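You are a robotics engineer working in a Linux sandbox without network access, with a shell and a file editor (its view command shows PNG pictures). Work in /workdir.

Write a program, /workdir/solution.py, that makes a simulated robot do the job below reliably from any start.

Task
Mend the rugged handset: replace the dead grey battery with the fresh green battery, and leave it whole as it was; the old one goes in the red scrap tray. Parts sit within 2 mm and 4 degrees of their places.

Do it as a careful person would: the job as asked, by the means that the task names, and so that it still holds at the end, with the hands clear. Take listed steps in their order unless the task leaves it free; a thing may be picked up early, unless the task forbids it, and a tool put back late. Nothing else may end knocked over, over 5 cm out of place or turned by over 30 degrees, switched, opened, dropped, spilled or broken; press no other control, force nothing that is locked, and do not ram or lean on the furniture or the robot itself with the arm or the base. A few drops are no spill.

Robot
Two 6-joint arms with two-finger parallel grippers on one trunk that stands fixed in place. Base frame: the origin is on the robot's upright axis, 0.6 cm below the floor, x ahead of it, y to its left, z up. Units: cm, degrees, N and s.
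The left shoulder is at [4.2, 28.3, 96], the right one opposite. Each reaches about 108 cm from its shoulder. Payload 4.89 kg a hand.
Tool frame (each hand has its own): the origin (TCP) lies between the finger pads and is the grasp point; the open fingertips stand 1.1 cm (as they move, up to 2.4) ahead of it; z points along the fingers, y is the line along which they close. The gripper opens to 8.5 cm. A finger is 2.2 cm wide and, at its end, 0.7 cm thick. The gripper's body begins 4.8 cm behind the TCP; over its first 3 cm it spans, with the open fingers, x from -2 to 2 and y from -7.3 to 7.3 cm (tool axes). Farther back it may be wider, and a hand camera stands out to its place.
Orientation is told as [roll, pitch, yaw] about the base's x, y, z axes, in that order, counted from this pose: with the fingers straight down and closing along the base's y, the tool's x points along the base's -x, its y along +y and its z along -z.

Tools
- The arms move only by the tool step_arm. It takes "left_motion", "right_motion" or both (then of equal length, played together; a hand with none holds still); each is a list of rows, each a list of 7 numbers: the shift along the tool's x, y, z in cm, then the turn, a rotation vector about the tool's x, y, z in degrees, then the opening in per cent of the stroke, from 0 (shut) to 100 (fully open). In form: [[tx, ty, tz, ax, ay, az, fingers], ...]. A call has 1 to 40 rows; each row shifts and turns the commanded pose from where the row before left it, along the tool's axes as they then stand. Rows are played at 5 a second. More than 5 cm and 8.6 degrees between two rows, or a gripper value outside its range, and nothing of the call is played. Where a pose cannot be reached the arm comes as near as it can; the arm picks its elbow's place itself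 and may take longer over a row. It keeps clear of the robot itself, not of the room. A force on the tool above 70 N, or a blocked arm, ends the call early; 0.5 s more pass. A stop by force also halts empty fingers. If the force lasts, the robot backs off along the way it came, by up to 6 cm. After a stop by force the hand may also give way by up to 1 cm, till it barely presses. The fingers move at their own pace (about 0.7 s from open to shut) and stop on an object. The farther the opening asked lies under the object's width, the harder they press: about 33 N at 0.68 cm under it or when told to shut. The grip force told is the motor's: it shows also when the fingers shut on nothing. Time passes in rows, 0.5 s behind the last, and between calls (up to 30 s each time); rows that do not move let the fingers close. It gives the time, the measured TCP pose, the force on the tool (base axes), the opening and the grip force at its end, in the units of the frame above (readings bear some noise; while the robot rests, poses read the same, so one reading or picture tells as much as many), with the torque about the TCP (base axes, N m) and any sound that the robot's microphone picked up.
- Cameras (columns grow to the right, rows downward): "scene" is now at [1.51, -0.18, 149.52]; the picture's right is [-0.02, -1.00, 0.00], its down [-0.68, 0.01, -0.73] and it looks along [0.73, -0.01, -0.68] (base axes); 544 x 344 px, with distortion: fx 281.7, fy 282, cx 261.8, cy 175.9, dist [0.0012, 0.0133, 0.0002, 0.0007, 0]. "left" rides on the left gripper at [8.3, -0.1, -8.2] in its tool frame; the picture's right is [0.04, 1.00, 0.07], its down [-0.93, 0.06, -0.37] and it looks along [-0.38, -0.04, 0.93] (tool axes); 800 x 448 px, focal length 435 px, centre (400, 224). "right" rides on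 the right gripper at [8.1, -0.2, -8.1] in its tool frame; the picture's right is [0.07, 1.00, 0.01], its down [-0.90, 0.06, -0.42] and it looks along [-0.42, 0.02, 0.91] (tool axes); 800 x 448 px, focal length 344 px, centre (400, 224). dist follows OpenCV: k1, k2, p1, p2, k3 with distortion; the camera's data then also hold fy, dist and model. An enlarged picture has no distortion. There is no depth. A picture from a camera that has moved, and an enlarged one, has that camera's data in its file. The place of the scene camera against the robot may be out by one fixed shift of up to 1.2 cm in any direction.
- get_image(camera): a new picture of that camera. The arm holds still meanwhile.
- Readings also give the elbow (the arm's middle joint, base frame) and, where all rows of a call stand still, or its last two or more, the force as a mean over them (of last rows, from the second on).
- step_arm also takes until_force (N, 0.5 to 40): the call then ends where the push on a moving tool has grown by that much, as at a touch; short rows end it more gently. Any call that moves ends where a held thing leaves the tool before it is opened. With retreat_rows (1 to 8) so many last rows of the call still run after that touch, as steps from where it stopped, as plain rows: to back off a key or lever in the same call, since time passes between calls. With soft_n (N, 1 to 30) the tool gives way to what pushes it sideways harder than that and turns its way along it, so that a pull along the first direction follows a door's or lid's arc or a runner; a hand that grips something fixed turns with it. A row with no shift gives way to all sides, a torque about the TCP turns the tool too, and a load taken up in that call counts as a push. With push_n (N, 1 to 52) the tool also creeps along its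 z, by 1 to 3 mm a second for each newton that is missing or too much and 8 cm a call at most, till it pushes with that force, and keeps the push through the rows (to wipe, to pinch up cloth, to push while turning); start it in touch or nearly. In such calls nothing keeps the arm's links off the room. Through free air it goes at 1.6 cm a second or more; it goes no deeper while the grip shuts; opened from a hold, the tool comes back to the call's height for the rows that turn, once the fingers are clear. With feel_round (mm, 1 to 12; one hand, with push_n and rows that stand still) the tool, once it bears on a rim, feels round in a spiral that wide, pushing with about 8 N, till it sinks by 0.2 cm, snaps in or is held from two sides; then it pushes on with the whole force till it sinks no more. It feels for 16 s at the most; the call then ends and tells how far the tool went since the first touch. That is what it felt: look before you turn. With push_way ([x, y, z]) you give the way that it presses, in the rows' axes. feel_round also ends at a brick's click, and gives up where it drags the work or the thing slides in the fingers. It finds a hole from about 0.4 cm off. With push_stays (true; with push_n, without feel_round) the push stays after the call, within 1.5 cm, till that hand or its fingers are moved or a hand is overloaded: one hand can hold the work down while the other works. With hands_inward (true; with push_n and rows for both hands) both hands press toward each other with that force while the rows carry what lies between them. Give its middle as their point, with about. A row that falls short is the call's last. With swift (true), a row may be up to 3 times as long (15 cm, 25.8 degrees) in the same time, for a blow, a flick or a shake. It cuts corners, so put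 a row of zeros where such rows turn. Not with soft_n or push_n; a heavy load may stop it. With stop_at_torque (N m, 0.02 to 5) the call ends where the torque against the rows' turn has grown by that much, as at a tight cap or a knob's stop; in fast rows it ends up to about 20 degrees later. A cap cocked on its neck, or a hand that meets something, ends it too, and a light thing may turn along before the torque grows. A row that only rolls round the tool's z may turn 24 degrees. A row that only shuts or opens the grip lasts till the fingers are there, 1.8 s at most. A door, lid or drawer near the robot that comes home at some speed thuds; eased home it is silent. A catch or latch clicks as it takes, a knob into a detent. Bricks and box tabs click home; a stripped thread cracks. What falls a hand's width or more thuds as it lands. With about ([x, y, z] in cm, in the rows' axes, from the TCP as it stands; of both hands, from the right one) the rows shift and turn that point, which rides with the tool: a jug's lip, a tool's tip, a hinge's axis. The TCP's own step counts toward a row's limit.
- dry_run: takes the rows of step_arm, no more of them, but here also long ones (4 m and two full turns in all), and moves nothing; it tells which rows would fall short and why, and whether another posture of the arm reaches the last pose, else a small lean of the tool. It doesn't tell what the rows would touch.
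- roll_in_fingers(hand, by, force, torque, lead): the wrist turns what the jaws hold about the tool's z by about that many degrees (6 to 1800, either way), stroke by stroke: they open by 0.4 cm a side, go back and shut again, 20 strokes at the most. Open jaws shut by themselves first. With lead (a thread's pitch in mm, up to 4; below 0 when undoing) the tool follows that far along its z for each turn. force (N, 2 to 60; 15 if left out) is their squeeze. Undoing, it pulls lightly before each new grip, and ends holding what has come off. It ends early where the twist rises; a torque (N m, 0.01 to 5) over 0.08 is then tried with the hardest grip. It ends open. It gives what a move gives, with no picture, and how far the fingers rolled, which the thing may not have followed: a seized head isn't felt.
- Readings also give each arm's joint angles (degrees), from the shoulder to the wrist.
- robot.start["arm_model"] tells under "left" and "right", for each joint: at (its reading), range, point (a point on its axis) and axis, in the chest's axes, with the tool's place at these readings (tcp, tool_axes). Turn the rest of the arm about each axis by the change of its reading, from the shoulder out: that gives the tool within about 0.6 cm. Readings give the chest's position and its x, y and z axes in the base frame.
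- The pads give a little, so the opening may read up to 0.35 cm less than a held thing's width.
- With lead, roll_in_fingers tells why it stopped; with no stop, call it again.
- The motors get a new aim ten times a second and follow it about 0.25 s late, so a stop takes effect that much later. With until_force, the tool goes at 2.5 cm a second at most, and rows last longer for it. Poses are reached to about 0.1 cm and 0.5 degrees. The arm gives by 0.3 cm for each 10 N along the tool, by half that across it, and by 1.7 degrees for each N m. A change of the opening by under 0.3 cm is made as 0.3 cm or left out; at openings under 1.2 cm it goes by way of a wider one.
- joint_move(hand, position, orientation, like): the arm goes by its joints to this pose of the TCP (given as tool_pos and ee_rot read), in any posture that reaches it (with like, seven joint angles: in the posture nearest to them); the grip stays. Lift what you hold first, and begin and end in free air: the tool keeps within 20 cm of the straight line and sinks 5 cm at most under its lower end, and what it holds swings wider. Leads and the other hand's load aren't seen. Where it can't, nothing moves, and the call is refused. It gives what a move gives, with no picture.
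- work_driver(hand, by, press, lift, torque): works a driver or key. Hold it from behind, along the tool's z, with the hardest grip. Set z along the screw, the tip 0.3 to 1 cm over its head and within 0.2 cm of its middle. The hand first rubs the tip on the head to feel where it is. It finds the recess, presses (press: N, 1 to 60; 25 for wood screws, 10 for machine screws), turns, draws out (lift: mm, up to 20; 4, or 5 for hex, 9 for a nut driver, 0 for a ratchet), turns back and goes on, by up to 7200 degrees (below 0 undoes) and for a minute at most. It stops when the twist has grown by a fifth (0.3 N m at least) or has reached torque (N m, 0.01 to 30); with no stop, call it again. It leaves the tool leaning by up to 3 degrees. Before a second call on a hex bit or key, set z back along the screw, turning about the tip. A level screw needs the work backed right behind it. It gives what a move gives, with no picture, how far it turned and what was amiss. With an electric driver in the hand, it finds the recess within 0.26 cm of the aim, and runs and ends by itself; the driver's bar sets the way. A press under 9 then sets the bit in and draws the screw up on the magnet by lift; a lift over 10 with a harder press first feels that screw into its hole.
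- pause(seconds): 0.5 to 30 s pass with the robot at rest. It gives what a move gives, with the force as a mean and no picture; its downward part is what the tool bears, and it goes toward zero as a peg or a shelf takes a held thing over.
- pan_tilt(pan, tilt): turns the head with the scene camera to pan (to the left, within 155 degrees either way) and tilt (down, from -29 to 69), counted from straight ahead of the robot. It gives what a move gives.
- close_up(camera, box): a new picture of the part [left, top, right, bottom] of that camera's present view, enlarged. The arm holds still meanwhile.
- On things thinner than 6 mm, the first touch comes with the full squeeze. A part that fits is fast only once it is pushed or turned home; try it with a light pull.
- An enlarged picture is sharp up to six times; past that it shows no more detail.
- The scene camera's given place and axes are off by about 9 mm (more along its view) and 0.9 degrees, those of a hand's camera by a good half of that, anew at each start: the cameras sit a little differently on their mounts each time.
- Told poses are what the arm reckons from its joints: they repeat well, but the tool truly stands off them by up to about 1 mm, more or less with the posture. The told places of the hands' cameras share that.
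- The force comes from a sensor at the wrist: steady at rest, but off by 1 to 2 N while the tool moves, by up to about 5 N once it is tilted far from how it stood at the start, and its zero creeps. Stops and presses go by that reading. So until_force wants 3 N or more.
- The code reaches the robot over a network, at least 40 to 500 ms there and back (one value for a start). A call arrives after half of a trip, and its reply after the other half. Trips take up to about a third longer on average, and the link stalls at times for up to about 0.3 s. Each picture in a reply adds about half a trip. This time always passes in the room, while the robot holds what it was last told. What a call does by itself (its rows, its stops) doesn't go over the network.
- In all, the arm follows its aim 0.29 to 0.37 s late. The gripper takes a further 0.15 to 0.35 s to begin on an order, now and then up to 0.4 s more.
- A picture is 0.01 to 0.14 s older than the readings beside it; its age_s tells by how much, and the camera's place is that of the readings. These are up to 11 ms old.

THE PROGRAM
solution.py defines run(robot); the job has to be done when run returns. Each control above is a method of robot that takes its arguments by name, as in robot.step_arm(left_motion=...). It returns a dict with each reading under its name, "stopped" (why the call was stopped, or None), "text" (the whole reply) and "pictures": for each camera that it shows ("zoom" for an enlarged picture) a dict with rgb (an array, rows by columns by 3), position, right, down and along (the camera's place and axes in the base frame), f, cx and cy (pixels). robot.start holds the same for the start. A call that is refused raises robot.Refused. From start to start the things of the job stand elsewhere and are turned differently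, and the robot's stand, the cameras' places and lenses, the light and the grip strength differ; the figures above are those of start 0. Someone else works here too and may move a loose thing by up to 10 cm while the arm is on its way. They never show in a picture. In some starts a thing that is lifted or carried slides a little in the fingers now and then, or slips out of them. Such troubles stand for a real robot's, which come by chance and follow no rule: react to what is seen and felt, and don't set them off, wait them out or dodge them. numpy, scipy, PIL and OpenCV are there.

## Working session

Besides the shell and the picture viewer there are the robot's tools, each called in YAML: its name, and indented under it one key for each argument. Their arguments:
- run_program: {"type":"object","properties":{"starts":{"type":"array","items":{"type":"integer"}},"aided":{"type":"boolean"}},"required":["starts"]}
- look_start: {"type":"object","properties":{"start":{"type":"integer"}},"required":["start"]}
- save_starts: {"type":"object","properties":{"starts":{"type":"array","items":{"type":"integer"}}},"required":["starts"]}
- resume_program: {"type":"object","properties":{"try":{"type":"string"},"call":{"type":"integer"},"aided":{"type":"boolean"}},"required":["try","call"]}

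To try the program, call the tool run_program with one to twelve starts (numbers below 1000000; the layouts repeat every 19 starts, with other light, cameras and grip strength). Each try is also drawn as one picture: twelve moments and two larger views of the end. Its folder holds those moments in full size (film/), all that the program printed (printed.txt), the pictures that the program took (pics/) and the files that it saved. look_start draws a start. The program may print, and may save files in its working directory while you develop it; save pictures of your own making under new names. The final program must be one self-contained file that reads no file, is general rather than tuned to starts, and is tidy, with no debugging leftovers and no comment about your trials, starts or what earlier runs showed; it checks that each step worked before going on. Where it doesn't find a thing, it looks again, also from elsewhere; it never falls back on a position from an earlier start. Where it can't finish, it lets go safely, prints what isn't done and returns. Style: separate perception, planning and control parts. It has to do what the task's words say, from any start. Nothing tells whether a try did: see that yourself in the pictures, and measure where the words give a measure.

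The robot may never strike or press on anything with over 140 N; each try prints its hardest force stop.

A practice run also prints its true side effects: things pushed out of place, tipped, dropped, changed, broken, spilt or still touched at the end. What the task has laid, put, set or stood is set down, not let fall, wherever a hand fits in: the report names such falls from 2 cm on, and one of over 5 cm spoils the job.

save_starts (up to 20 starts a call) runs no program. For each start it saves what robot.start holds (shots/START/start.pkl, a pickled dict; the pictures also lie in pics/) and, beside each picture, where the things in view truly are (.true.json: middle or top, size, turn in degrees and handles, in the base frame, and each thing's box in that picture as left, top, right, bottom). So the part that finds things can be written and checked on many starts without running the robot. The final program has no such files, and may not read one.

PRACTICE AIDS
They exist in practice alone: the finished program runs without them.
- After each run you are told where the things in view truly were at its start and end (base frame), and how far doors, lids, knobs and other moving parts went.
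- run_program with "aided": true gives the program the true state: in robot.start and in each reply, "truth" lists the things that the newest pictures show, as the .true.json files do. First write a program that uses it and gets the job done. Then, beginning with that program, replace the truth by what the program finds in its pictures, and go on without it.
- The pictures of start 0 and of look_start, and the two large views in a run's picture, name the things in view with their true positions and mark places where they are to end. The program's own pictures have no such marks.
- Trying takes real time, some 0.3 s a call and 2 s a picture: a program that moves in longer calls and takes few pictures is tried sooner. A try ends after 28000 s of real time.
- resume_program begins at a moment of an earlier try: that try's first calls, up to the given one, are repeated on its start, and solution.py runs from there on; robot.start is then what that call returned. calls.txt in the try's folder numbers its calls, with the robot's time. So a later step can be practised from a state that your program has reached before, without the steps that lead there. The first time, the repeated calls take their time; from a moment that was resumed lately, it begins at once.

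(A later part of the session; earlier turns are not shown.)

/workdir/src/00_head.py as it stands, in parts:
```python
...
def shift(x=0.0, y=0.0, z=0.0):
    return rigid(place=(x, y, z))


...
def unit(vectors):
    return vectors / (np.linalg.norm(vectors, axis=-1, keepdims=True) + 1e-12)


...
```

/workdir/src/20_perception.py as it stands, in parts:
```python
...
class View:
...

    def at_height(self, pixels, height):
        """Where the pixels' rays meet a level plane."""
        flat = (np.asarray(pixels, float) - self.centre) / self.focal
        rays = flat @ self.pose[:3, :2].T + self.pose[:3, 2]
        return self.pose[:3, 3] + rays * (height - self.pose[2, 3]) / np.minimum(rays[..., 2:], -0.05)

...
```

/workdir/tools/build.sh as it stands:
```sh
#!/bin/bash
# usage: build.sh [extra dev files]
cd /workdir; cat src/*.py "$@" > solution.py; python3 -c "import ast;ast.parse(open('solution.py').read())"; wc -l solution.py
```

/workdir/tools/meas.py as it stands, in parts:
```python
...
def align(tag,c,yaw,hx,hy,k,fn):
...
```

```bash
cd /workdir && cat src/40_control.py
```

```text
# ======================================================================================
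# Control
# ======================================================================================

FINGERS_DOWN = np.diag([-1.0, 1.0, -1.0])
MAX_ROWS, MAX_ROW_TURN = 40, 8.4
TOUCH_FORCE, MAX_PRESS = 5.0, 52.0


class Head:
    """The scene camera."""

    def __init__(self, robot):
        self.robot = robot

    def views(self):
        """A picture from where the head stands, then pictures with the head turned."""
        for aim in (None, (0, 52), (35, 52), (-35, 52), (0, 35)):
            if aim:
                self.robot.pan_tilt(pan=aim[0], tilt=aim[1])
            picture = self.robot.get_image(camera="scene")["pictures"]["scene"]
            yield View(picture, camera_pose(picture))

    def close_up(self, view, place, radius):
        half = np.minimum(radius * view.density(place) / view.shape[0], 0.5) * view.shape
        middle = np.clip(view.project(place), half, view.shape - half)
        box = [int(edge) for edge in (*(middle - half), *(middle + half))]
        picture = self.robot.close_up(camera="scene", box=box)["pictures"]["zoom"]
        return View(picture, camera_pose(picture))


class Arm:
    """One arm with its gripper and its camera. Every move starts from the measured pose."""

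    def __init__(self, robot, side):
        self.robot, self.side = robot, side
        self.reach = Reach(robot.start, side)
        self.mount = np.eye(4)
        self._read(robot.start)
        self.opening = STROKE

    def _read(self, reply):
        turn = Rotation.from_euler("xyz", reply[f"{self.side}_ee_rot"], degrees=True)
        self.pose = rigid(turn.as_matrix() @ FINGERS_DOWN, reply[f"{self.side}_tool_pos"])
        self.width = reply[f"{self.side}_gripper_width"]
        self.push = reply[f"{self.side}_force"][2]
        self.stopped, self.report = reply["stopped"], reply["text"]

    def _play(self, steps, **options):
        rows = [[*map(float, step), float(100 * self.opening / STROKE)] for step in steps]
        for first in range(0, len(rows), MAX_ROWS):
            options[f"{self.side}_motion"] = rows[first:first + MAX_ROWS]
            self._read(self.robot.step_arm(**options))
            if self.stopped:
                break

    def _steps(self, waypoints, pace):
        steps = []
        for start, goal in zip([self.pose, *waypoints], waypoints):
            way = inverse(start) @ goal
            turn = spin_vector(way)
            count = int(max(distance(start, goal) / pace, np.linalg.norm(turn) / MAX_ROW_TURN)) + 1
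            steps += [np.r_[spin(-turn * k / count) @ way[:3, 3], turn] / count for k in range(count)]
        return steps

    def move(self, *waypoints, pace=4.5):
        self._play([*self._steps(waypoints, pace), np.zeros(6)])
        if self.stopped or not near(self.pose, waypoints[-1], 2.0, 5):
            raise Setback(self.stopped or "the arm fell short of its goal")

    def sweep_to(self, goal):
        """Go straight through free air, as near to the goal as the arm reaches."""
        self.move(*self.reach.blend(self.pose, self.reach.drawn_in(goal))[1:])

    def feel(self, goal, pace):
        """Move toward the goal; True if a touch ended the move."""
        self._play(self._steps([goal], pace), until_force=TOUCH_FORCE)
        return bool(self.stopped)

    def grip(self, opening):
        if abs(opening - self.opening) > 0.01:
            self.opening = opening
            self._play(np.zeros((2, 6)))

    def park(self):
        """Go up and back, out of the scene camera's sight."""
        place = self.reach.shoulder * (1, 1.1, 1) + (24, 0, 22)
        self.sweep_to(raised(self.pose, place[2] - 2 - self.pose[2, 3]))
        self.sweep_to(rigid(FINGERS_DOWN, place))

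    def view(self):
        picture = self.robot.get_image(camera=self.side)["pictures"][self.side]
        return View(picture, camera_pose(picture) @ self.mount)

    def touch_top(self, part, pose, doubt):
        """Touch the middle of a level part with shut fingers; returns the height of its top."""
        contact = raised(pose, part.height / 2 + tip_reach(0)) @ FLIP
        self.grip(0)
        self.move(raised(contact, doubt))
        if not self.feel(raised(contact, -doubt), 0.11):
            raise Setback(f"the {part.name} was not felt where it was seen")
        return self.pose[2, 3] - tip_reach(0)


class Hand:
    """Finds, takes, carries and sets down parts with one arm, and checks each of these."""

    def __init__(self, arm, bench):
        self.arm, self.bench = arm, bench
        self.load = self.grasp = None

    def travel(self, goal):
        """Go to the goal or, where things are close under it, to a pose above it."""
        body = hand_points(self.arm.width)
        if self.load:
            body = np.concatenate([body, self.load.box(self.grasp.hold).points()])
        way = self.bench.route(self.arm.reach.blend(self.arm.pose, goal), body, self.load)
        self.arm.move(way[0], *way)

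    # ---- Finding

    def wide_views(self, last):
        """Pictures from high over a thing's last known pose, then over all of the mat."""
        bench = self.bench
        stations = [(last[:3, 3], turn) for turn in (70, -70)] if last is not None else []
        stations += [(mapped(bench.mat.plane, (x, y, 0)), 0)
                     for x, y in ((0, -10), (20, -10), (15, 6), (-5, 6), (-28, 4), (-28, -10))]
        self.arm.grip(STROKE)
        for place, turn in stations:
            place = np.r_[place[:2], bench.mat.height]
            self.travel(self.arm.reach.drawn_in(viewpoint(place, bench.front + turn, 20)))
            yield self.arm.view(), place

    def note(self, part, pose):
        """Keep a pose that a picture gave, if the part can lie there."""
        if pose is None or not -0.7 < pose[2, 3] - self.bench.mat.height < 7:
            return False
        flat = laid_flat(pose)
        self.bench.places[part] = flat if near(pose, flat, 1, 3) else pose
        return True

    def search(self, part):
        for view, place in self.wide_views(self.bench.places.get(part)):
            planes = [level(place + UP * height) for height in (0.5, 2.2, 4.0)]
            if self.note(part, locate(view, part, planes, 22)):
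                return
        raise Stuck(f"the {part.name} is nowhere to be seen")

    def search_tray(self):
        for view, _ in self.wide_views(self.bench.tray):
            tray = locate_tray(view, self.bench.mat.height)
            if tray is not None:
                self.bench.tray = tray
                return
        raise Stuck("the scrap tray is nowhere to be seen")

    def confirm(self, part):
        """Look at a part that should be in view; True if it lies about where it was expected."""
        expected = self.bench.places[part]
        if self.note(part, locate(self.arm.view(), part, [expected], 10)):
            return near(self.bench.places[part], expected, 1.5, 8)
        self.search(part)
        return False

    # ---- Taking

    def approach(self, part):
        """Bring the open fingers close over a part, following it if it has been moved."""
        for _ in range(5):
            grasp = plan_grasp(self.bench, self.arm.reach, part)
            self.arm.grip(grasp.width + FINGER_PLAY)
            self.travel(backed_off(self.bench.places[part] @ inverse(grasp.hold), 8))
            if self.confirm(part):
                self.arm.move(self.bench.places[part] @ inverse(grasp.hold) @ shift(z=-2.5), pace=1.5)
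                if self.confirm(part):
                    return grasp
        raise Setback(f"the {part.name} is not where it was seen")

    def take(self, part, grasp):
        """Grip the part as deep as may be: feel for what it lies on, and shut just above that."""
        arm = self.arm
        tool = self.bench.places[part] @ inverse(grasp.hold)
        spare = tip_reach(grasp.width) - tip_reach(arm.opening) + TIP_GAP
        if arm.feel(tool @ shift(z=-1.4), 0.4) or arm.feel(tool @ shift(z=spare + 0.4), 0.14):
            felt = arm.pose @ shift(z=-spare)
            if (inverse(felt) @ tool)[2, 3] > 0.4:
                raise Setback(f"the fingers did not get down beside the {part.name}")
            tool = felt
        arm.move(tool)
        arm.grip(0)
        if abs(arm.width - grasp.width) > 0.3:
            arm.grip(grasp.width + FINGER_PLAY)
            raise Setback(f"the fingers did not close on the {part.name}")
        self.load, self.grasp = part, grasp

    def holding(self):
        return self.load is not None and abs(self.arm.width - self.grasp.width) < 0.45

    def check_load(self):
        """See how the part sits in the fingers; returns its pose."""
        pose = None
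        if self.holding():
            pose = locate_held(self.arm.view(), self.load, self.arm.pose @ self.grasp.hold)
        if pose is None:
            raise Setback(f"the {self.load.name} has slipped")
        self.grasp = self.grasp._replace(hold=inverse(self.arm.pose) @ pose)
        return pose

    def pick(self, part):
        self.take(part, self.approach(part))

    def pick_square(self, part):
        """Take a part as the handset needs it, after laying it out afresh if need be."""
        for _ in range(3):
            self.pick(part)
            if self.grasp.square:
                return
            self.lay_aside()
        raise Setback(f"the {part.name} cannot be taken squarely")

    def pull_loose(self):
        """Draw the gripped part straight up, out of its catches."""
        arm, start = self.arm, self.arm.pose
        arm.move(raised(start, 1.7), pace=0.2)
        if distance(arm.pose, start) < 1.0:
            name = self.load.name
            self.let_go()
            raise Setback(f"the {name} did not come loose")

    # ---- Setting down

    def carry(self, spot):
        self.travel(spot @ inverse(self.grasp.hold))

    def lower(self, spot, tolerance):
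        """Lower the held part toward a pose until it rests; True if it got that low."""
        for height, pace in ((1.4, 0.5), (0.7, 0.2), (-0.7, 0.1)):
            self.check_load()
            if self.arm.feel(raised(spot, height) @ inverse(self.grasp.hold), pace):
                return self.check_load()[2, 3] - spot[2, 3] < tolerance
        return False

    def let_go(self):
        self.bench.places[self.load] = self.arm.pose @ self.grasp.hold
        self.load = None
        self.arm.grip(self.grasp.width + FINGER_PLAY)
        self.withdraw()

    def withdraw(self):
        self.arm.move(self.arm.pose @ shift(z=-2.5), self.arm.reach.drawn_in(backed_off(self.arm.pose, 8)), pace=2)

    def lay_aside(self):
        """Set the held part down on a free place of the mat."""
        part = self.load
        spot = plan_spot(self.bench, self.arm.reach, part, self.grasp, self.arm.pose @ self.grasp.hold)
        self.carry(spot)
        if not self.lower(spot, 0.4):
            self.bench.shunned.append(spot)
            raise Setback(f"something lies where the {part.name} was to go")
        self.let_go()
        self.confirm(part)

    def lay_in_tray(self):
        """Set the held part down in the scrap tray, following the tray if it has been moved."""
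        bench, part = self.bench, self.load

        def spot():
            return plan_tray_spot(bench, self.arm.reach, part, self.grasp, self.arm.pose @ self.grasp.hold)

        for _ in range(4):
            self.carry(raised(spot(), TRAY_SIZE[2] + 0.7))
            expected, tray = bench.tray, locate_tray(self.arm.view(), bench.mat.height)
            bench.tray = tray
            if tray is None or distance(tray, expected) < 1.0:
                break
        if tray is None or not self.lower(spot(), 0.5):
            bench.tray = None
            raise Setback("the scrap tray is not where it was seen")
        self.let_go()
        bench.places[part] = laid_flat(bench.places[part])
        self.confirm(part)

    def insert(self, seat, tolerance):
        """Lay the held part into its seat on the handset; where it rides up, try close by."""
        part = self.load
        self.carry(seat)
        for x, y in ((0, 0), (0, 0), (0.12, 0), (-0.12, 0), (0, 0.12), (0, -0.12)):
            if self.lower(seat @ shift(x, y), tolerance):
                self.let_go()
                self.confirm(part)
                return
            self.arm.move(raised(self.arm.pose, 1.6))
        raise Setback(f"the {part.name} did not go into its seat")

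    def press_home(self, part, seat):
        """Press on a part, a little harder each time, until it is heard to snap in."""
        arm = self.arm
        arm.touch_top(part, seat, 0.8)
        for _ in range(14):
            if "snap" in arm.report or arm.push > MAX_PRESS:
                break
            arm.move(raised(arm.pose, -0.2))
        snapped = "snap" in arm.report
        arm.move(raised(arm.pose, 2.5))
        if not snapped and arm.touch_top(part, seat, 0.8) > seat[2, 3] + part.height / 2 + 0.08:
            raise Setback(f"the {part.name} did not snap in")
        self.withdraw()
        arm.grip(STROKE)
        self.confirm(part)

    def recover(self):
        """End with an empty hand, clear of the work, and with its last load found."""
        if self.holding():
            self.lay_aside()
            return
        lost, self.load = self.load, None
        if lost:
            self.bench.places[lost] = self.arm.pose @ self.grasp.hold
        self.withdraw()
        if lost:
            self.search(lost)
```

```bash
cd /workdir && python3 - <<'E'
p='src/20_perception.py'
s=open(p).read()
s=s.replace('''    def at_height(self, pixels, height):''','''    def align(self, seen, true):
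        """Shift the camera so that its line of sight to a place passes through the true place."""
        eye = self.pose[:3, 3]
        ray = unit(seen - eye)
        self.pose = shift(*(true - eye - ray * (ray @ (true - eye)))) @ self.pose

    def at_height(self, pixels, height):''')
open(p,'w').write(s)
E
tools/build.sh dev/trace.py
```

```text
1353 solution.py
```

run_program:
  starts: [4,1]
  aided: true

```text
start 4: the program ran to its end; ended at 190 s after 116 calls; force stops 0; side effects: none; picture: runs/011_start4/film.png
truly, at the start (base frame, cm): fresh green battery middle [51.6, -1.1, 75.1], turned 29.0 degrees; yellow battery cover middle [42.4, 5.1, 78.4], turned -89.0 degrees; cell tray top [40.4, -16.4, 75.0], turned -94.0 degrees; leaflet middle [70.6, 10.6, 88.5], turned -95.0 degrees; blue plug middle [52.5, 37.4, 75.3], turned -122.0 degrees; blue plug middle [43.7, 44.7, 75.3], turned -88.0 degrees; red scrap tray middle [40.4, -16.4, 75.9], turned -94.0 degrees; white plug middle [48.3, 52.4, 75.2], turned -89.0 degrees; blue lead middle [37.4, 39.3, 74.9]; white plug middle [48.3, 57.2, 75.2], turned -89.0 degrees
truly, at the end (base frame, cm): fresh green battery middle [42.4, 6.3, 78.3], turned -90.0 degrees; yellow battery cover middle [42.4, 5.1, 78.4], turned -89.0 degrees; dead grey battery middle [40.5, -16.3, 75.5], turned -94.0 degrees; cell tray top [40.4, -16.4, 75.0], turned -94.0 degrees; blue lead middle [37.4, 39.3, 74.9]; white lead middle [37.4, 54.7, 74.9]; blue plug middle [43.7, 44.7, 75.3], turned -88.0 degrees
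Done: the handset is whole with the fresh battery, and the dead one is in the tray.
calls 116 time 190.3

start 1: the program ran to its end; ended at 224 s after 125 calls; force stops 0; side effects: none; picture: runs/011_start1/film.png
truly, at the start (base frame, cm): fresh green battery middle [40.3, 14.3, 74.5], turned -176.0 degrees; yellow battery cover middle [56.1, 9.5, 77.8], turned -77.0 degrees; cell tray top [59.7, -8.2, 74.4], turned -88.0 degrees; leaflet middle [75.8, 21.1, 87.0], turned -81.0 degrees; red scrap tray middle [59.7, -8.2, 75.3], turned -88.0 degrees; blue plug middle [54.4, 45.8, 74.7], turned -81.0 degrees; blue plug middle [54.0, 47.5, 74.7], turned -60.0 degrees; blue lead middle [42.5, 47.4, 74.2]; white plug middle [48.4, 59.3, 74.5], turned -97.0 degrees
truly, at the end (base frame, cm): fresh green battery middle [55.9, 10.6, 77.6], turned -77.0 degrees; yellow battery cover middle [56.1, 9.5, 77.8], turned -77.0 degrees; dead grey battery middle [59.6, -8.2, 74.9], turned -88.0 degrees; cell tray top [59.7, -8.2, 74.4], turned -88.0 degrees
Done: the handset is whole with the fresh battery, and the dead one is in the tray.
calls 125 time 224.2
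```

```bash
cd /workdir && cut -c1-230 runs/011_start4/debug.txt; ls runs/011_start4
```

```text
> survey
   #1 1.9 l 6  [65.96, 33.21, 116.05] [0.0, 0.0, -0.1] F [-0.4, -0.3, -0.5] w 8.52 j7 -4.6
          TRUE fresh green battery [51.6, -1.1, 75.1] 29.0 0
          TRUE yellow battery cover [42.4, 5.1, 78.4] -89.0 0
          TRUE red scrap tray [40.4, -16.4, 75.9] -94.0 0
   #2 5.5 l 14  [29.99, 46.2, 117.95] [-0.1, 0.0, -0.2] F [0.3, -0.2, -0.2] w 8.52 j7 -43.5
   #3 7.4 r 6  [65.58, -22.42, 116.04] [0.0, 0.0, 0.0] F [0.0, -0.1, -0.4] w 8.52 j7 5.9
   #4 11.4 r 16  [30.1, -46.12, 118.0] [0.0, 0.0, 0.0] F [0.1, -0.3, 0.1] w 8.52 j7 -42.9
   #5 get_image scene
   #6 close_up scene
  fit <[43.58  4.44 76.96] h-90.0 t1.0> support 0.95 of 8
   #7 close_up scene
  < locate_tray <[ 41.59 -17.38  74.41] h86.9 t0.0> cpu 0.0
  < strain 8.817 cpu 0.0
  < strain 38.735 cpu 0.0
   #8 18.6 l 17  [38.03, 4.5, 101.91] [0.1, 0.1, 0.3] F [-0.3, 0.8, 0.3] w 8.52 j7 34.0
   #9 get_image left
  fit <[42.52  5.72 77.89] h-89.3 t1.7> support 0.95 of 11
   #10 24.1 l 9  [42.83, 5.22, 87.89] [0.0, 0.1, -60.3] F [-0.1, -0.1, 0.7] w 8.52 j7 -30.2
   #11 get_image left
  fit <[42.93  5.2  78.13] h-89.3 t0.7> support 0.95 of 7
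   #12 28.4 l 12  [43.89, 5.59, 87.14] [0.1, -0.2, 20.1] F [-0.6, -0.4, 0.4] w 8.52 j7 49.2
   #13 get_image left
  fit <[42.37  5.61 78.16] h-89.2 t0.3> support 0.93 of 7
   #14 32.2 l 10  [42.42, 3.67, 94.14] [-0.2, 0.0, 89.7] F [0.1, -0.1, -0.8] w 8.52 j7 121.5
   #15 get_image left
  fit <[41.89  5.26 78.05] h-89.2 t0.5> support 0.96 of 7
   #16 34.9 l 4  [41.76, 6.62, 86.11] [0.0, 0.0, 90.2] F [-0.1, -0.4, 0.4] w 8.52 j7 119.4
   #17 get_image left
  fit <[41.94  5.27 78.14] h-89.2 t0.3> support 0.95 of 1
  < calibrate (<[-0.35 -0.12 -0.05] h0.1 t0.5>, <[42.41  5.11 78.43] h-89.3 t0.0>, 0.986) cpu 0.0
> touch_top cover <[42.41  5.11 78.43] h-89.3 t0.0> 2.100
   #18 37.7 l 2  [41.76, 6.61, 86.11] [0.0, 0.0, 90.2] F [-0.1, -0.1, 0.2] w 0.0 j7 119.4
   #19 38.8 l 2  [42.4, 5.19, 83.51] [0.3, 0.3, 90.7] F [-0.5, 0.1, 0.4] w 0.0 j7 120.8
   #20 43.9 l 39 feel [42.46, 5.15, 81.43] [0.3, 0.3, 90.7] F [0.1, -0.1, 1.5] w 0.0 j7 120.8 stopped in row 22 (left hand): the force on the tool changed by as much as was asked; the commanded pose now l
  < touch_top 79.030 cpu 0.0
   #21 45.1 l 2  [42.44, 5.16, 83.42] [0.1, -0.1, 90.7] F [0.3, 0.2, -0.4] w 0.0 j7 121.1
  < locate_tray <[ 40.39 -16.26  75.94] h86.9 t0.0> cpu 0.0
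> remove_cover
> approach cover
  < plan_grasp Grasp(<[0.  0.  1.5] h0.0 t180.0> w5.52 True) cpu 0.0
   #22 48.2 l 2  [42.44, 5.17, 83.42] [0.1, -0.1, 90.7] F [0.0, 0.5, -0.5] w 6.51 j7 121.1
   #23 50.0 l 5  [42.36, 6.58, 87.95] [-0.1, 0.0, 90.7] F [-0.2, -0.4, 0.2] w 6.51 j7 119.6
> confirm cover
   #24 get_image left
  fit <[42.44  5.13 78.44] h-89.3 t0.1> support 0.93 of 1
  < confirm True cpu 0.0
   #25 51.9 l 5  [42.46, 5.17, 82.43] [-0.1, 0.0, 90.7] F [-0.5, -0.2, 0.5] w 6.51 j7 121.0
> confirm cover
   #26 get_image left
  fit <[42.43  5.09 78.43] h-89.4 t0.0> support 0.96 of 1
  < confirm True cpu 0.0
  < approach Grasp(<[0.  0.  1.5] h0.0 t180.0> w5.52 True) cpu 0.1
> take cover Grasp(<[0.  0.  1.5] h0.0 t180.0> w5.52 True)
   #27 53.4 l 3 feel [42.49, 5.06, 81.34] [0.0, 0.0, 90.7] F [-0.3, 0.3, 0.2] w 6.51 j7 121.1
   #28 57.3 l 16 feel [42.47, 5.07, 79.31] [0.0, 0.0, 90.7] F [-0.2, 0.0, 0.6] w 6.51 j7 121.1
   #29 58.5 l 2  [42.43, 5.07, 79.92] [-0.1, 0.0, 90.7] F [-0.1, 0.2, -0.2] w 6.51 j7 121.1
   #30 60.8 l 2  [42.45, 5.07, 79.94] [-0.1, 0.0, 90.7] F [0.0, -0.1, 0.1] w 5.52 j7 121.1
> pull_loose
   #31 63.6 l 10  [42.43, 5.05, 81.56] [-0.1, 0.0, 90.7] F [-0.1, -0.2, -0.6] w 5.52 j7 121.1 heard: pop
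          TRUE yellow battery cover [42.4, 5.1, 80.0] -89.0 0
> lay_aside
  < plan_spot <[31.43  3.99 75.28] h-89.3 t0.0> cpu 0.0
   #32 66.1 l 8  [31.41, 4.03, 78.61] [0.2, 0.0, 90.7] F [0.0, -0.2, 0.3] w 5.52 j7 129.7
          TRUE yellow battery cover [31.4, 4.1, 77.1] -89.0 0
> lower <[31.43  3.99 75.28] h-89.3 t0.0> 0.400
   #33 get_image left
          TRUE dead grey battery [42.4, 6.3, 78.3] -89.0 0
  fit <[31.38  4.07 77.09] h-89.4 t0.3> support 0.85 of 1
   #34 67.2 l 1 feel [31.4, 3.92, 78.23] [-0.2, 0.5, 90.7] F [0.0, 0.1, 0.2] w 5.52 j7 129.8
          TRUE yellow battery cover [31.4, 4.0, 76.7] -89.0 0
   #35 get_image left
          TRUE yellow battery cover [31.4, 3.9, 76.7] -89.0 1
  fit <[31.41  3.98 76.69] h-89.4 t0.3> support 0.84 of 1
   #36 68.9 l 4 feel [31.5, 3.93, 77.5] [-0.2, -0.1, 90.7] F [-0.2, -0.1, 0.2] w 5.52 j7 130.0
          TRUE yellow battery cover [31.5, 4.0, 76.0] -89.0 0
   #37 get_image left
  fit <[31.47  4.   75.96] h-89.4 t0.3> support 0.84 of 1
   #38 71.6 l 14 feel [31.45, 3.94, 76.79] [-0.1, -0.1, 90.6] F [0.1, 0.4, 0.8] w 5.52 j7 129.9 stopped in row 10 (left hand): the force on the tool changed by as much as was asked; the commanded pose now l
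          TRUE yellow battery cover [31.5, 4.0, 75.3] -89.0 0
   #39 get_image left
  fit <[31.44  3.98 75.26] h-89.4 t0.3> support 0.87 of 1
  < lower True cpu 0.1
> let_go
   #40 73.1 l 2  [31.46, 3.93, 76.8] [-0.1, -0.1, 90.6] F [-0.1, 0.0, 0.5] w 6.51 j7 130.0
   #41 75.0 l 6  [31.44, 5.45, 84.74] [0.2, 0.1, 90.6] F [-0.4, -0.4, -0.7] w 6.57 j7 128.2
> confirm cover
   #42 get_image left
  fit <[31.43  3.99 75.24] h-89.4 t0.3> support 0.96 of 1
  < confirm True cpu 0.0
> scrap_dead_battery
> approach dead battery
  < plan_grasp Grasp(<[ 0.   -0.    1.88] h0.0 t180.0> w3.94 True) cpu 0.0
   #43 77.0 l 2  [31.45, 5.46, 84.74] [0.2, 0.1, 90.6] F [0.0, -0.4, -0.7] w 4.92 j7 128.1
   #44 79.2 l 7  [42.41, 7.78, 88.21] [-0.1, 0.2, 90.6] F [-0.8, -0.1, -0.4] w 4.95 j7 118.2
> confirm dead battery
   #45 get_image left
  fit <[42.41  6.32 78.26] h-89.4 t0.3> support 0.98 of 1
  < confirm True cpu 0.0
   #46 81.1 l 5  [42.37, 6.3, 82.62] [0.0, 0.0, 90.6] F [-0.1, -0.1, 0.7] w 4.92 j7 119.8
> confirm dead battery
   #47 get_image left
  fit <[42.4   6.26 78.32] h-89.5 t0.1> support 0.99 of 1
  < confirm True cpu 0.0
  < approach Grasp(<[ 0.   -0.    1.88] h0.0 t180.0> w3.94 True) cpu 0.1
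> take dead battery Grasp(<[ 0.   -0.    1.88] h0.0 t180.0> w3.94 True)
   #48 82.6 l 3 feel [42.39, 6.27, 81.67] [0.0, 0.0, 90.6] F [-0.3, -0.6, 0.5] w 4.92 j7 119.8
   #49 86.6 l 16 feel [42.4, 6.28, 79.97] [0.0, 0.0, 90.6] F [-0.2, -0.3, 1.3] w 4.95 j7 119.8 stopped in row 16 (left hand): the force on the tool changed by as much as was asked; the commanded pose now l
   #50 87.7 l 2  [42.42, 6.28, 80.16] [0.0, 0.0, 90.6] F [0.1, -0.1, -0.3] w 4.95 j7 119.8
   #51 89.9 l 2  [42.41, 6.28, 80.17] [0.0, 0.0, 90.6] F [0.0, 0.1, -0.4] w 3.96 j7 119.8
> lay_in_tray
  < plan_tray_spot <[ 40.39 -16.26  75.51] h-93.1 t0.0> cpu 0.0
   #52 93.0 l 11  [40.35, -16.28, 80.7] [-0.3, -0.3, 86.9] F [-0.4, 0.0, 0.1] w 3.96 j7 135.1
          TRUE dead grey battery [40.4, -16.2, 78.8] -93.0 0
   #53 get_image left
  < locate_tray <[ 40.4  -16.25  75.94] h86.7 t0.0> cpu 0.0
  < plan_tray_spot <[ 40.4  -16.25  75.51] h-93.3 t0.0> cpu 0.0
> lower <[ 40.4  -16.25  75.51] h-93.3 t0.0> 0.500
   #54 get_image left
  fit <[ 40.36 -16.2   78.83] h-93.0 t0.5> support 0.93 of 1
   #55 94.9 l 4 feel [40.33, -16.27, 78.84] [0.1, 0.2, 86.4] F [-0.1, 0.2, -0.4] w 3.96 j7 134.3
          TRUE dead grey battery [40.3, -16.2, 77.0] -94.0 0
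   #56 get_image left
          TRUE dead grey battery [40.4, -16.2, 77.0] -94.0 0
  fit <[ 40.31 -16.23  76.97] h-93.5 t0.2> support 0.96 of 1
   #57 96.6 l 4 feel [40.44, -16.28, 78.08] [0.1, 0.2, 86.9] F [-0.1, 0.0, 0.0] w 3.96 j7 134.8
          TRUE dead grey battery [40.5, -16.3, 76.2] -93.0 0
   #58 get_image left
  fit <[ 40.43 -16.26  76.2 ] h-93.0 t0.2> support 0.91 of 1
   #59 99.5 l 14 feel [40.49, -16.29, 77.38] [0.0, 0.1, 86.4] F [0.2, -0.4, 0.0] w 3.96 j7 134.4 stopped in row 11 (left hand): the force on the tool changed by as much as was asked; the commanded pose now l
          TRUE dead grey battery [40.5, -16.3, 75.5] -94.0 0
   #60 get_image left
  fit <[ 40.46 -16.24  75.5 ] h-93.4 t0.1> support 0.91 of 1
  < lower True cpu 0.1
> let_go
   #61 101.3 l 2  [40.49, -16.29, 77.38] [0.0, 0.1, 86.4] F [0.3, -0.2, 0.3] w 4.95 j7 134.4
   #62 103.2 l 6  [40.58, -14.74, 85.37] [0.0, 0.1, 86.4] F [-0.2, -0.4, -0.2] w 4.95 j7 133.4
> confirm dead battery
   #63 get_image left
  fit <[ 40.46 -16.25  75.48] h-93.4 t0.4> support 0.99 of 1
  < confirm True cpu 0.0
> fit_fresh_battery
> approach fresh battery
  < plan_grasp Grasp(<[0.   0.   1.88] h0.0 t180.0> w3.94 True) cpu 0.0
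   #64 111.1 l 33  [50.16, -1.89, 85.1] [0.1, -0.1, -147.5] F [-0.5, -0.5, -0.1] w 4.95 j7 -115.1
> confirm fresh battery
   #65 get_image left
  fit <[51.53 -1.08 75.11] h29.4 t0.1> support 0.95 of 1
  < confirm True cpu 0.0
   #66 113.0 l 5  [51.58, -1.06, 79.46] [0.0, 0.0, -150.9] F [-0.1, -0.1, 0.3] w 4.92 j7 -119.9
> confirm fresh battery
   #67 get_image left
  fit <[51.53 -1.09 75.14] h29.2 t0.2> support 0.97 of 1
  < confirm True cpu 0.0
  < approach Grasp(<[0.   0.   1.88] h0.0 t180.0> w3.94 True) cpu 0.4
> take fresh battery Grasp(<[0.   0.   1.88] h0.0 t180.0> w3.94 True)
   #68 114.6 l 3 feel [51.53, -1.05, 78.38] [0.0, 0.0, -150.9] F [-0.2, -0.6, 0.4] w 4.92 j7 -119.9
   #69 118.1 l 15 feel [51.5, -1.05, 76.8] [0.0, 0.0, -150.4] F [0.5, -0.1, 0.7] w 4.95 j7 -119.3 stopped in row 15 (left hand): the force on the tool changed by as much as was asked; the commanded pose now l
   #70 119.3 l 2  [51.49, -1.04, 77.03] [0.0, 0.0, -150.4] F [-0.4, -0.6, 0.2] w 4.95 j7 -119.3
   #71 121.4 l 2  [51.48, -1.04, 77.04] [0.0, 0.1, -150.4] F [0.3, -0.4, -0.1] w 3.96 j7 -119.3
          TRUE fresh green battery [51.5, -1.0, 75.1] 29.0 0
> insert <[42.4   6.26 78.32] h-89.5 t0.0> 0.150
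   #72 129.5 l 34  [42.47, 6.23, 81.82] [-0.1, -0.2, 90.3] F [0.3, -0.6, -0.2] w 3.96 j7 119.7
          TRUE fresh green battery [42.5, 6.2, 80.0] -90.0 0
> lower <[42.4   6.26 78.32] h-89.5 t0.0> 0.150
   #73 get_image left
  fit <[42.46  6.21 79.9 ] h-89.7 t0.6> support 0.90 of 1
   #74 130.6 l 1 feel [42.39, 6.22, 81.61] [-0.1, -0.7, 90.8] F [0.1, 0.4, -0.2] w 3.96 j7 120.4
          TRUE fresh green battery [42.4, 6.2, 79.7] -89.0 1
   #75 get_image left
  fit <[42.35  6.25 79.68] h-89.3 t0.1> support 0.90 of 1
   #76 132.3 l 4 feel [42.39, 6.2, 80.98] [-0.2, -0.7, 90.8] F [-0.2, -0.4, -0.1] w 3.96 j7 120.4
          TRUE fresh green battery [42.4, 6.2, 79.1] -89.0 1
   #77 get_image left
  fit <[42.39  6.23 79.07] h-89.2 t0.4> support 0.92 of 1
   #78 135.4 l 15 feel [42.41, 6.27, 80.18] [0.2, -0.1, 90.4] F [0.1, 0.3, 0.7] w 3.96 j7 119.6 stopped in row 12 (left hand): the force on the tool changed by as much as was asked; the commanded pose now l
          TRUE fresh green battery [42.4, 6.3, 78.3] -90.0 0
   #79 get_image left
  fit <[42.39  6.25 78.29] h-89.7 t0.5> support 0.80 of 1
  < lower True cpu 0.1
> let_go
   #80 137.3 l 2  [42.41, 6.27, 80.18] [0.2, -0.1, 90.3] F [-0.6, 0.1, 0.8] w 4.95 j7 119.6
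   #81 139.3 l 6  [42.41, 7.68, 88.19] [0.2, -0.1, 90.3] F [0.2, -0.4, -0.5] w 4.95 j7 118.1
> confirm fresh battery
   #82 get_image left
  fit <[42.37  6.26 78.32] h-89.8 t0.5> support 0.81 of 1
  < confirm True cpu 0.0
> refit_cover
> approach cover
  < plan_grasp Grasp(<[0.  0.  1.5] h-0.0 t180.0> w5.52 True) cpu 0.0
   #83 141.4 l 2  [42.41, 7.68, 88.19] [0.2, -0.1, 90.3] F [0.0, -0.2, -0.5] w 6.57 j7 118.1
   #84 143.6 l 7  [31.44, 5.49, 85.57] [0.0, -0.2, 90.9] F [0.4, -0.3, 0.0] w 6.57 j7 128.6
> confirm cover
   #85 get_image left
  fit <[31.43  4.   75.23] h-89.3 t0.3> support 0.92 of 1
  < confirm True cpu 0.0
   #86 145.7 l 6  [31.35, 4.0, 79.26] [0.1, 0.2, 90.4] F [-0.2, 0.2, 0.2] w 6.57 j7 129.5
> confirm cover
   #87 get_image left
  fit <[31.44  3.96 75.28] h-89.4 t0.1> support 0.96 of 1
  < confirm True cpu 0.0
  < approach Grasp(<[0.  0.  1.5] h-0.0 t180.0> w5.52 True) cpu 0.1
> take cover Grasp(<[0.  0.  1.5] h-0.0 t180.0> w5.52 True)
   #88 147.2 l 3 feel [31.5, 3.99, 78.18] [0.1, -0.3, 90.9] F [-0.3, -0.1, 0.9] w 6.57 j7 130.1
   #89 151.1 l 16 feel [31.48, 4.0, 76.46] [-0.1, 0.1, 90.5] F [0.3, -0.3, 1.9] w 6.57 j7 129.6 stopped in row 16 (left hand): the force on the tool changed by as much as was asked; the commanded pose now l
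   #90 152.3 l 2  [31.46, 4.0, 76.77] [-0.2, 0.1, 90.5] F [0.1, -0.2, -0.7] w 6.57 j7 129.6
   #91 154.5 l 2  [31.46, 4.0, 76.76] [-0.2, 0.1, 90.5] F [0.1, -0.4, -0.4] w 5.52 j7 129.6
> insert <[42.41  5.11 78.44] h-89.3 t0.0> 0.280
   #92 156.7 l 7  [42.47, 5.13, 82.51] [-0.2, 0.1, 90.5] F [-0.3, 0.3, 0.1] w 5.52 j7 120.8
          TRUE yellow battery cover [42.5, 5.1, 81.0] -89.0 0
> lower <[42.41  5.11 78.44] h-89.3 t0.0> 0.280
   #93 get_image left
  fit <[42.46  5.11 81.02] h-89.4 t0.2> support 0.85 of 1
   #94 158.2 l 3 feel [42.37, 5.12, 81.22] [-0.2, 0.2, 90.5] F [-0.6, -0.1, 0.6] w 5.52 j7 120.9
          TRUE yellow battery cover [42.4, 5.1, 79.7] -89.0 0
   #95 get_image left
  fit <[42.38  5.1  79.77] h-89.4 t0.1> support 0.82 of 1
   #96 160.0 l 4 feel [42.36, 5.08, 80.57] [-0.2, 0.1, 90.5] F [-0.2, -0.4, 0.1] w 5.52 j7 120.9
          TRUE yellow battery cover [42.4, 5.0, 79.1] -89.0 0
   #97 get_image left
  fit <[42.38  5.06 79.07] h-89.3 t0.2> support 0.85 of 1
   #98 162.9 l 14 feel [42.43, 5.12, 80.06] [0.2, 0.1, 90.5] F [-0.2, 0.5, 1.9] w 5.52 j7 120.8 stopped in row 10 (left hand): the force on the tool changed by as much as was asked; the commanded pose now l
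          TRUE yellow battery cover [42.4, 5.1, 78.6] -89.0 0
   #99 get_image left
          TRUE yellow battery cover [42.5, 5.1, 78.6] -89.0 0
  fit <[42.41  5.1  78.59] h-89.4 t0.4> support 0.84 of 1
  < lower True cpu 0.1
> let_go
   #100 164.6 l 2  [42.44, 5.12, 80.06] [0.2, 0.1, 90.5] F [-0.3, 0.0, 0.4] w 6.51 j7 120.8
          TRUE yellow battery cover [42.5, 5.1, 78.5] -89.0 0
   #101 166.6 l 6  [42.42, 6.64, 88.06] [0.2, 0.1, 90.5] F [0.1, -0.1, -0.4] w 6.57 j7 119.2
> confirm cover
   #102 get_image left
  fit <[42.44  5.08 78.53] h-89.3 t0.2> support 0.93 of 1
  < confirm True cpu 0.0
> press_home cover <[42.41  5.11 78.44] h-89.3 t0.0>
> touch_top cover <[42.41  5.11 78.44] h-89.3 t0.0> 0.800
   #103 168.9 l 2  [42.42, 6.63, 88.05] [0.2, 0.1, 90.5] F [-0.1, 0.0, -0.3] w 0.0 j7 119.2
   #104 170.2 l 3  [42.44, 5.1, 82.21] [-0.2, 0.0, 90.9] F [-0.5, 0.0, 0.4] w 0.0 j7 121.3
   #105 172.7 l 15 feel [42.47, 5.12, 81.54] [-0.2, 0.0, 90.9] F [-0.3, 0.0, 1.2] w 0.0 j7 121.3 stopped in row 9 (left hand): the force on the tool changed by as much as was asked; the commanded pose now li
  < touch_top 79.140 cpu 0.0
   #106 173.8 l 2  [42.48, 5.12, 81.52] [-0.2, 0.0, 90.9] F [-0.8, 0.7, 5.6] w 0.0 j7 121.3
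   #107 174.9 l 2  [42.49, 5.12, 81.5] [-0.2, 0.0, 90.9] F [-1.7, 1.6, 10.9] w 0.0 j7 121.3
   #108 176.1 l 2  [42.48, 5.11, 81.49] [-0.4, 0.0, 90.9] F [-0.8, 2.0, 15.8] w 0.0 j7 121.4
   #109 177.2 l 2  [42.48, 5.11, 81.5] [-0.3, 0.0, 90.9] F [-3.1, 3.2, 18.7] w 0.0 j7 121.3
   #110 178.4 l 2  [42.46, 5.16, 81.37] [-0.4, 0.0, 90.9] F [-3.1, 4.1, 21.3] w 0.0 j7 121.4 heard: snap
          TRUE yellow battery cover [42.4, 5.1, 78.4] -89.0 0
   #111 179.5 l 2  [42.47, 5.14, 83.01] [-0.2, 0.1, 90.9] F [-0.2, 0.0, 0.2] w 0.0 j7 121.3
   #112 181.4 l 6  [42.43, 6.6, 91.01] [-0.2, 0.1, 90.9] F [0.0, -0.1, -0.4] w 0.0 j7 119.8
   #113 183.6 l 2  [42.42, 6.59, 91.01] [-0.2, 0.0, 90.6] F [-0.1, 0.1, -0.2] w 8.52 j7 119.6
> confirm cover
   #114 get_image left
  fit <[42.42  5.14 78.42] h-89.3 t0.2> support 0.96 of 1
  < confirm True cpu 0.0
PRINT Done: the handset is whole with the fresh battery, and the dead one is in the tray.
> leave
   #115 186.5 l 10  [42.49, 6.64, 116.04] [0.1, 0.2, 90.6] F [-0.3, 0.1, -0.2] w 8.52 j7 119.3
   #116 190.3 l 15  [29.97, 46.26, 118.0] [0.2, -0.3, 0.1] F [0.2, -0.4, 0.4] w 8.52 j7 -43.5
PRINT calls 116 time 190.3
calls.txt
debug.txt
film
film.png
pics
printed.txt
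solution.py
views.pkl
```

View /workdir/runs/011_start4/film.png

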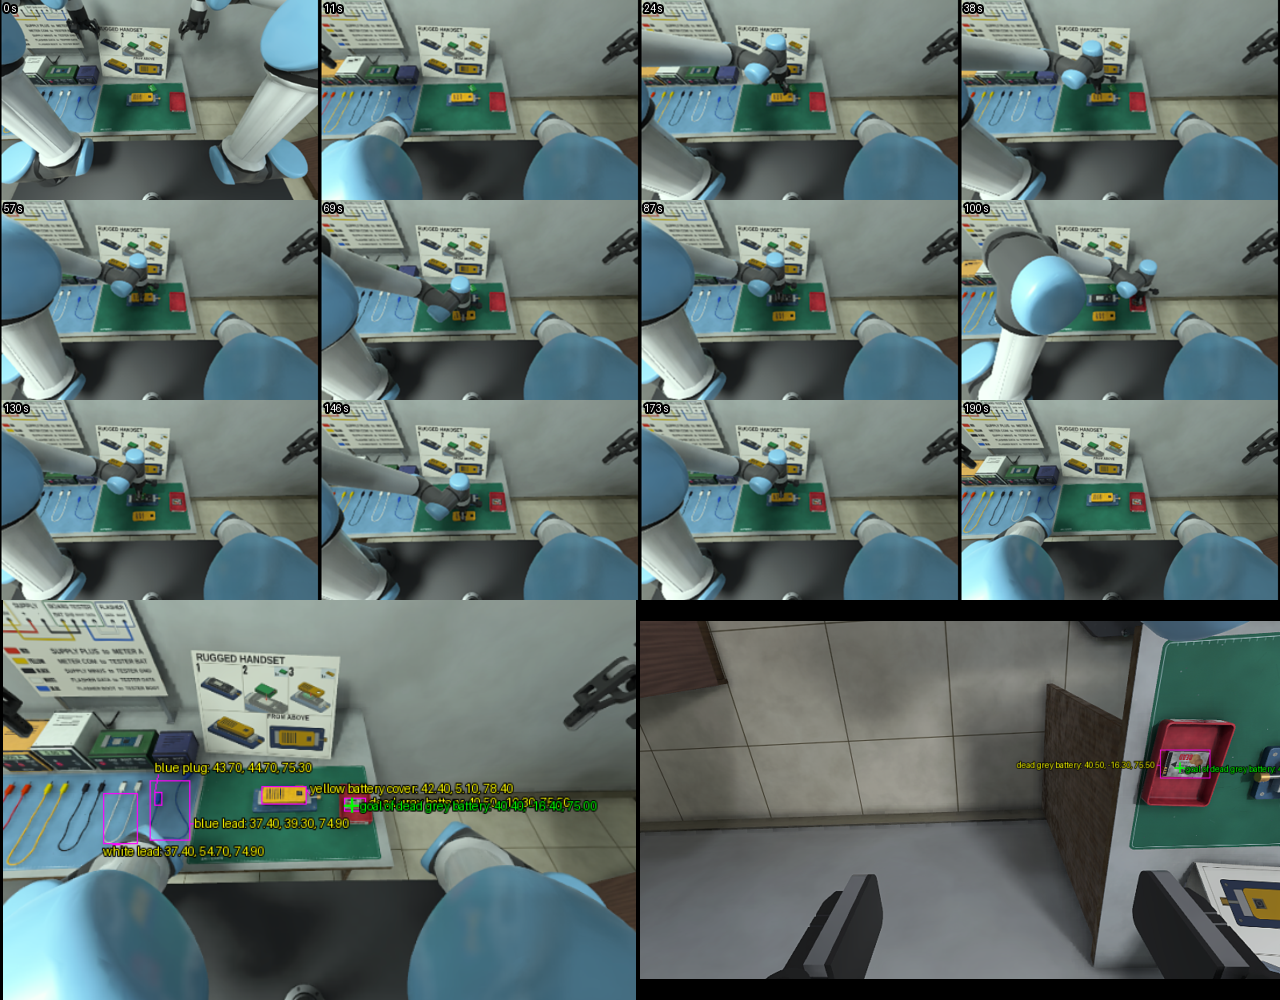

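run_program:
  starts: [0,2,3,5,6,7,8,9,10]
  aided: true

```text
start 0: the program ran to its end; ended at 209 s after 118 calls; force stops 0; side effects: none; picture: runs/012_start0/film.png
truly, at the start (base frame, cm): fresh green battery middle [71.6, 4.0, 75.0], turned 88.0 degrees; yellow battery cover middle [84.3, 9.4, 78.1], turned -76.0 degrees; cell tray top [86.3, -7.8, 75.0], turned -82.0 degrees; blue lead middle [68.1, 40.2, 74.8]; red scrap tray middle [86.3, -7.8, 75.9], turned -82.0 degrees
truly, at the end (base frame, cm): fresh green battery middle [84.1, 10.5, 78.0], turned -75.0 degrees; yellow battery cover middle [84.3, 9.4, 78.1], turned -76.0 degrees; dead grey battery middle [86.4, -7.8, 75.4], turned -83.0 degrees; cell tray top [86.3, -7.8, 75.0], turned -82.0 degrees
Done: the handset is whole with the fresh battery, and the dead one is in the tray.
calls 118 time 208.9

start 2: the program ran to its end; ended at 281 s after 197 calls; force stops 0; side effects: none; picture: runs/012_start2/film.png
truly, at the start (base frame, cm): fresh green battery middle [44.9, 18.3, 75.0], turned -116.0 degrees; yellow battery cover middle [41.9, -4.0, 78.5], turned -90.0 degrees; cell tray top [38.4, -24.4, 74.9], turned -84.0 degrees; blue plug middle [43.0, 31.3, 75.1], turned -110.0 degrees; leaflet middle [66.6, -6.3, 87.1], turned -83.0 degrees; red scrap tray middle [38.4, -24.4, 75.8], turned -84.0 degrees; blue plug middle [49.3, 40.8, 75.1], turned -51.0 degrees; blue lead middle [35.1, 34.9, 74.7]; white plug middle [42.3, 44.0, 75.0], turned -158.0 degrees; white plug middle [48.2, 51.1, 75.0], turned -93.0 degrees
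truly, at the end (base frame, cm): fresh green battery middle [41.9, -2.7, 78.3], turned -90.0 degrees; yellow battery cover middle [41.9, -4.0, 78.5], turned -89.0 degrees; dead grey battery middle [38.4, -24.4, 75.4], turned -85.0 degrees; cell tray top [38.4, -24.4, 74.9], turned -84.0 degrees; white lead middle [36.5, 52.5, 74.7]; white plug middle [42.3, 44.0, 75.0], turned -158.0 degrees
Setback: stopped in row 8 (left hand): the held thing left the tool; the commanded pose is now the measured one
Setback: the fresh battery did not go into its seat
Done: the handset is whole with the fresh battery, and the dead one is in the tray.
calls 197 time 280.9

start 3: the program ran to its end; ended at 235 s after 123 calls; force stops 0; side effects: none; picture: runs/012_start3/film.png
truly, at the start (base frame, cm): fresh green battery middle [89.5, 9.2, 74.2], turned 26.0 degrees; yellow battery cover middle [73.1, -0.3, 77.7], turned -148.0 degrees; cell tray top [56.0, -9.5, 74.1], turned -162.0 degrees; red scrap tray middle [56.0, -9.5, 75.0], turned -162.0 degrees; leaflet middle [88.0, -24.5, 87.2], turned -151.0 degrees
truly, at the end (base frame, cm): fresh green battery middle [74.2, 0.4, 77.6], turned -148.0 degrees; yellow battery cover middle [73.1, -0.3, 77.7], turned -148.0 degrees; dead grey battery middle [56.1, -9.3, 74.6], turned -162.0 degrees; cell tray top [56.0, -9.5, 74.1], turned -162.0 degrees
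Done: the handset is whole with the fresh battery, and the dead one is in the tray.
calls 123 time 235.0

start 5: the program ran to its end; ended at 187 s after 117 calls; force stops 0; side effects: none; picture: runs/012_start5/film.png
truly, at the start (base frame, cm): fresh green battery middle [63.5, 18.7, 74.8], turned 125.0 degrees; yellow battery cover middle [64.8, 1.8, 78.3], turned -104.0 degrees; cell tray top [56.5, -17.8, 74.7], turned -93.0 degrees; red scrap tray middle [56.5, -17.8, 75.5], turned -93.0 degrees; blue plug middle [75.5, 36.0, 74.9], turned -98.0 degrees; blue lead middle [70.6, 43.5, 74.6]; leaflet middle [89.6, 0.2, 87.9], turned -99.0 degrees
truly, at the end (base frame, cm): fresh green battery middle [65.1, 3.0, 78.2], turned -104.0 degrees; yellow battery cover middle [64.8, 1.8, 78.3], turned -104.0 degrees; dead grey battery middle [56.5, -17.9, 75.2], turned -93.0 degrees; cell tray top [56.5, -17.8, 74.7], turned -93.0 degrees
Done: the handset is whole with the fresh battery, and the dead one is in the tray.
calls 117 time 187.4

start 6: the program ran to its end; ended at 221 s after 115 calls; force stops 0; side effects: none; picture: runs/012_start6/film.png
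truly, at the start (base frame, cm): fresh green battery middle [67.9, 17.8, 73.6], turned 15.0 degrees; yellow battery cover middle [64.2, 1.5, 77.0], turned -84.0 degrees; cell tray top [66.1, -17.3, 73.5], turned -70.0 degrees; blue plug middle [64.2, 37.7, 73.8], turned -148.0 degrees; blue plug middle [68.7, 40.5, 73.8], turned -101.0 degrees; blue lead middle [55.9, 40.3, 73.5]; white plug middle [63.1, 47.0, 73.6], turned -99.0 degrees; red scrap tray middle [66.1, -17.3, 74.4], turned -70.0 degrees; white lead middle [51.5, 45.2, 73.4]; white plug middle [57.9, 53.4, 73.6], turned -57.0 degrees; leaflet middle [86.5, 9.1, 85.5], turned -75.0 degrees
truly, at the end (base frame, cm): fresh green battery middle [64.1, 2.8, 76.9], turned -84.0 degrees; yellow battery cover middle [64.2, 1.5, 77.0], turned -84.0 degrees; dead grey battery middle [66.1, -17.3, 74.0], turned -70.0 degrees; cell tray top [66.1, -17.3, 73.5], turned -70.0 degrees
Done: the handset is whole with the fresh battery, and the dead one is in the tray.
calls 115 time 220.9

start 7: the program ran to its end; ended at 186 s after 115 calls; force stops 0; side effects: none; picture: runs/012_start7/film.png
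truly, at the start (base frame, cm): fresh green battery middle [36.0, -17.3, 75.2], turned 87.0 degrees; yellow battery cover middle [44.5, -7.2, 78.5], turned -89.0 degrees; cell tray top [40.8, -26.6, 75.1], turned -79.0 degrees; leaflet middle [68.5, -4.3, 87.5], turned -77.0 degrees; blue plug middle [54.2, 26.9, 75.4], turned -123.0 degrees; blue plug middle [54.5, 31.5, 75.4], turned -106.0 degrees; red scrap tray middle [40.8, -26.6, 76.0], turned -79.0 degrees; blue lead middle [42.5, 31.9, 74.9]
truly, at the end (base frame, cm): fresh green battery middle [44.6, -6.0, 78.4], turned -89.0 degrees; yellow battery cover middle [44.5, -7.2, 78.5], turned -89.0 degrees; dead grey battery middle [40.9, -26.5, 75.6], turned -79.0 degrees; cell tray top [40.8, -26.6, 75.1], turned -79.0 degrees; white lead middle [38.7, 42.3, 74.9]
Done: the handset is whole with the fresh battery, and the dead one is in the tray.
calls 115 time 186.1

start 8: the program ran to its end; ended at 198 s after 115 calls; force stops 0; side effects: none; picture: runs/012_start8/film.png
truly, at the start (base frame, cm): fresh green battery middle [33.1, 14.3, 75.3], turned -74.0 degrees; yellow battery cover middle [49.3, 7.4, 78.6], turned -80.0 degrees; cell tray top [49.9, -14.4, 75.2], turned -91.0 degrees; red scrap tray middle [49.9, -14.4, 76.1], turned -91.0 degrees; blue plug middle [54.1, 44.2, 75.5], turned -51.0 degrees; blue plug middle [46.6, 48.6, 75.5], turned -133.0 degrees; blue lead middle [40.4, 41.9, 75.0]; white plug middle [45.3, 57.6, 75.3], turned -85.0 degrees; leaflet middle [71.0, 7.5, 87.2], turned -97.0 degrees; white plug middle [41.4, 59.5, 75.3], turned -62.0 degrees; white lead middle [34.6, 52.9, 75.0]
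truly, at the end (base frame, cm): fresh green battery middle [49.1, 8.5, 78.4], turned -80.0 degrees; yellow battery cover middle [49.3, 7.4, 78.6], turned -80.0 degrees; dead grey battery middle [50.0, -14.4, 75.7], turned -91.0 degrees; cell tray top [49.9, -14.4, 75.2], turned -91.0 degrees; white lead middle [34.6, 52.9, 75.0]; blue lead middle [40.4, 41.9, 75.0]
Done: the handset is whole with the fresh battery, and the dead one is in the tray.
calls 115 time 197.8

start 9: the program ran to its end; ended at 210 s after 117 calls; force stops 0; side effects: none; picture: runs/012_start9/film.png
truly, at the start (base frame, cm): fresh green battery middle [46.0, 15.9, 75.4], turned 161.0 degrees; yellow battery cover middle [56.2, -10.3, 78.7], turned -97.0 degrees; cell tray top [53.6, -29.3, 75.3], turned -78.0 degrees; red scrap tray middle [53.6, -29.3, 76.2], turned -78.0 degrees; blue lead middle [54.5, 23.5, 75.2]; blue plug middle [66.7, 24.5, 75.6], turned -97.0 degrees; blue plug middle [66.1, 26.0, 75.6], turned -98.0 degrees; white lead middle [61.9, 34.1, 75.2]; leaflet middle [76.8, -7.9, 88.1], turned -90.0 degrees; white plug middle [72.5, 34.7, 75.5], turned -64.0 degrees; white plug middle [70.7, 40.7, 75.5], turned -30.0 degrees
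truly, at the end (base frame, cm): fresh green battery middle [56.3, -9.1, 78.5], turned -97.0 degrees; yellow battery cover middle [56.2, -10.3, 78.7], turned -97.0 degrees; dead grey battery middle [53.5, -29.2, 75.8], turned -77.0 degrees; cell tray top [53.6, -29.3, 75.3], turned -78.0 degrees
Done: the handset is whole with the fresh battery, and the dead one is in the tray.
calls 117 time 209.8

start 10: the program ran to its end; ended at 216 s after 151 calls; force stops 0; side effects: none; picture: runs/012_start10/film.png
truly, at the start (base frame, cm): fresh green battery middle [53.5, 26.1, 74.4], turned -59.0 degrees; yellow battery cover middle [58.3, -4.3, 77.6], turned -86.0 degrees; cell tray top [58.5, -25.3, 74.3], turned -71.0 degrees; red scrap tray middle [58.5, -25.3, 75.2], turned -71.0 degrees; leaflet middle [79.4, 3.1, 88.3], turned -84.0 degrees; blue plug middle [59.8, 28.2, 74.6], turned -116.0 degrees; blue lead middle [48.8, 33.6, 74.2]; blue plug middle [61.7, 36.6, 74.6], turned -86.0 degrees; white plug middle [61.6, 38.8, 74.5], turned -100.0 degrees; white lead middle [49.6, 40.1, 74.2]
truly, at the end (base frame, cm): fresh green battery middle [58.2, -3.2, 77.5], turned -86.0 degrees; yellow battery cover middle [58.3, -4.3, 77.6], turned -86.0 degrees; dead grey battery middle [58.6, -25.2, 74.8], turned -71.0 degrees; cell tray top [58.5, -25.3, 74.3], turned -71.0 degrees
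Done: the handset is whole with the fresh battery, and the dead one is in the tray.
calls 151 time 215.5
```

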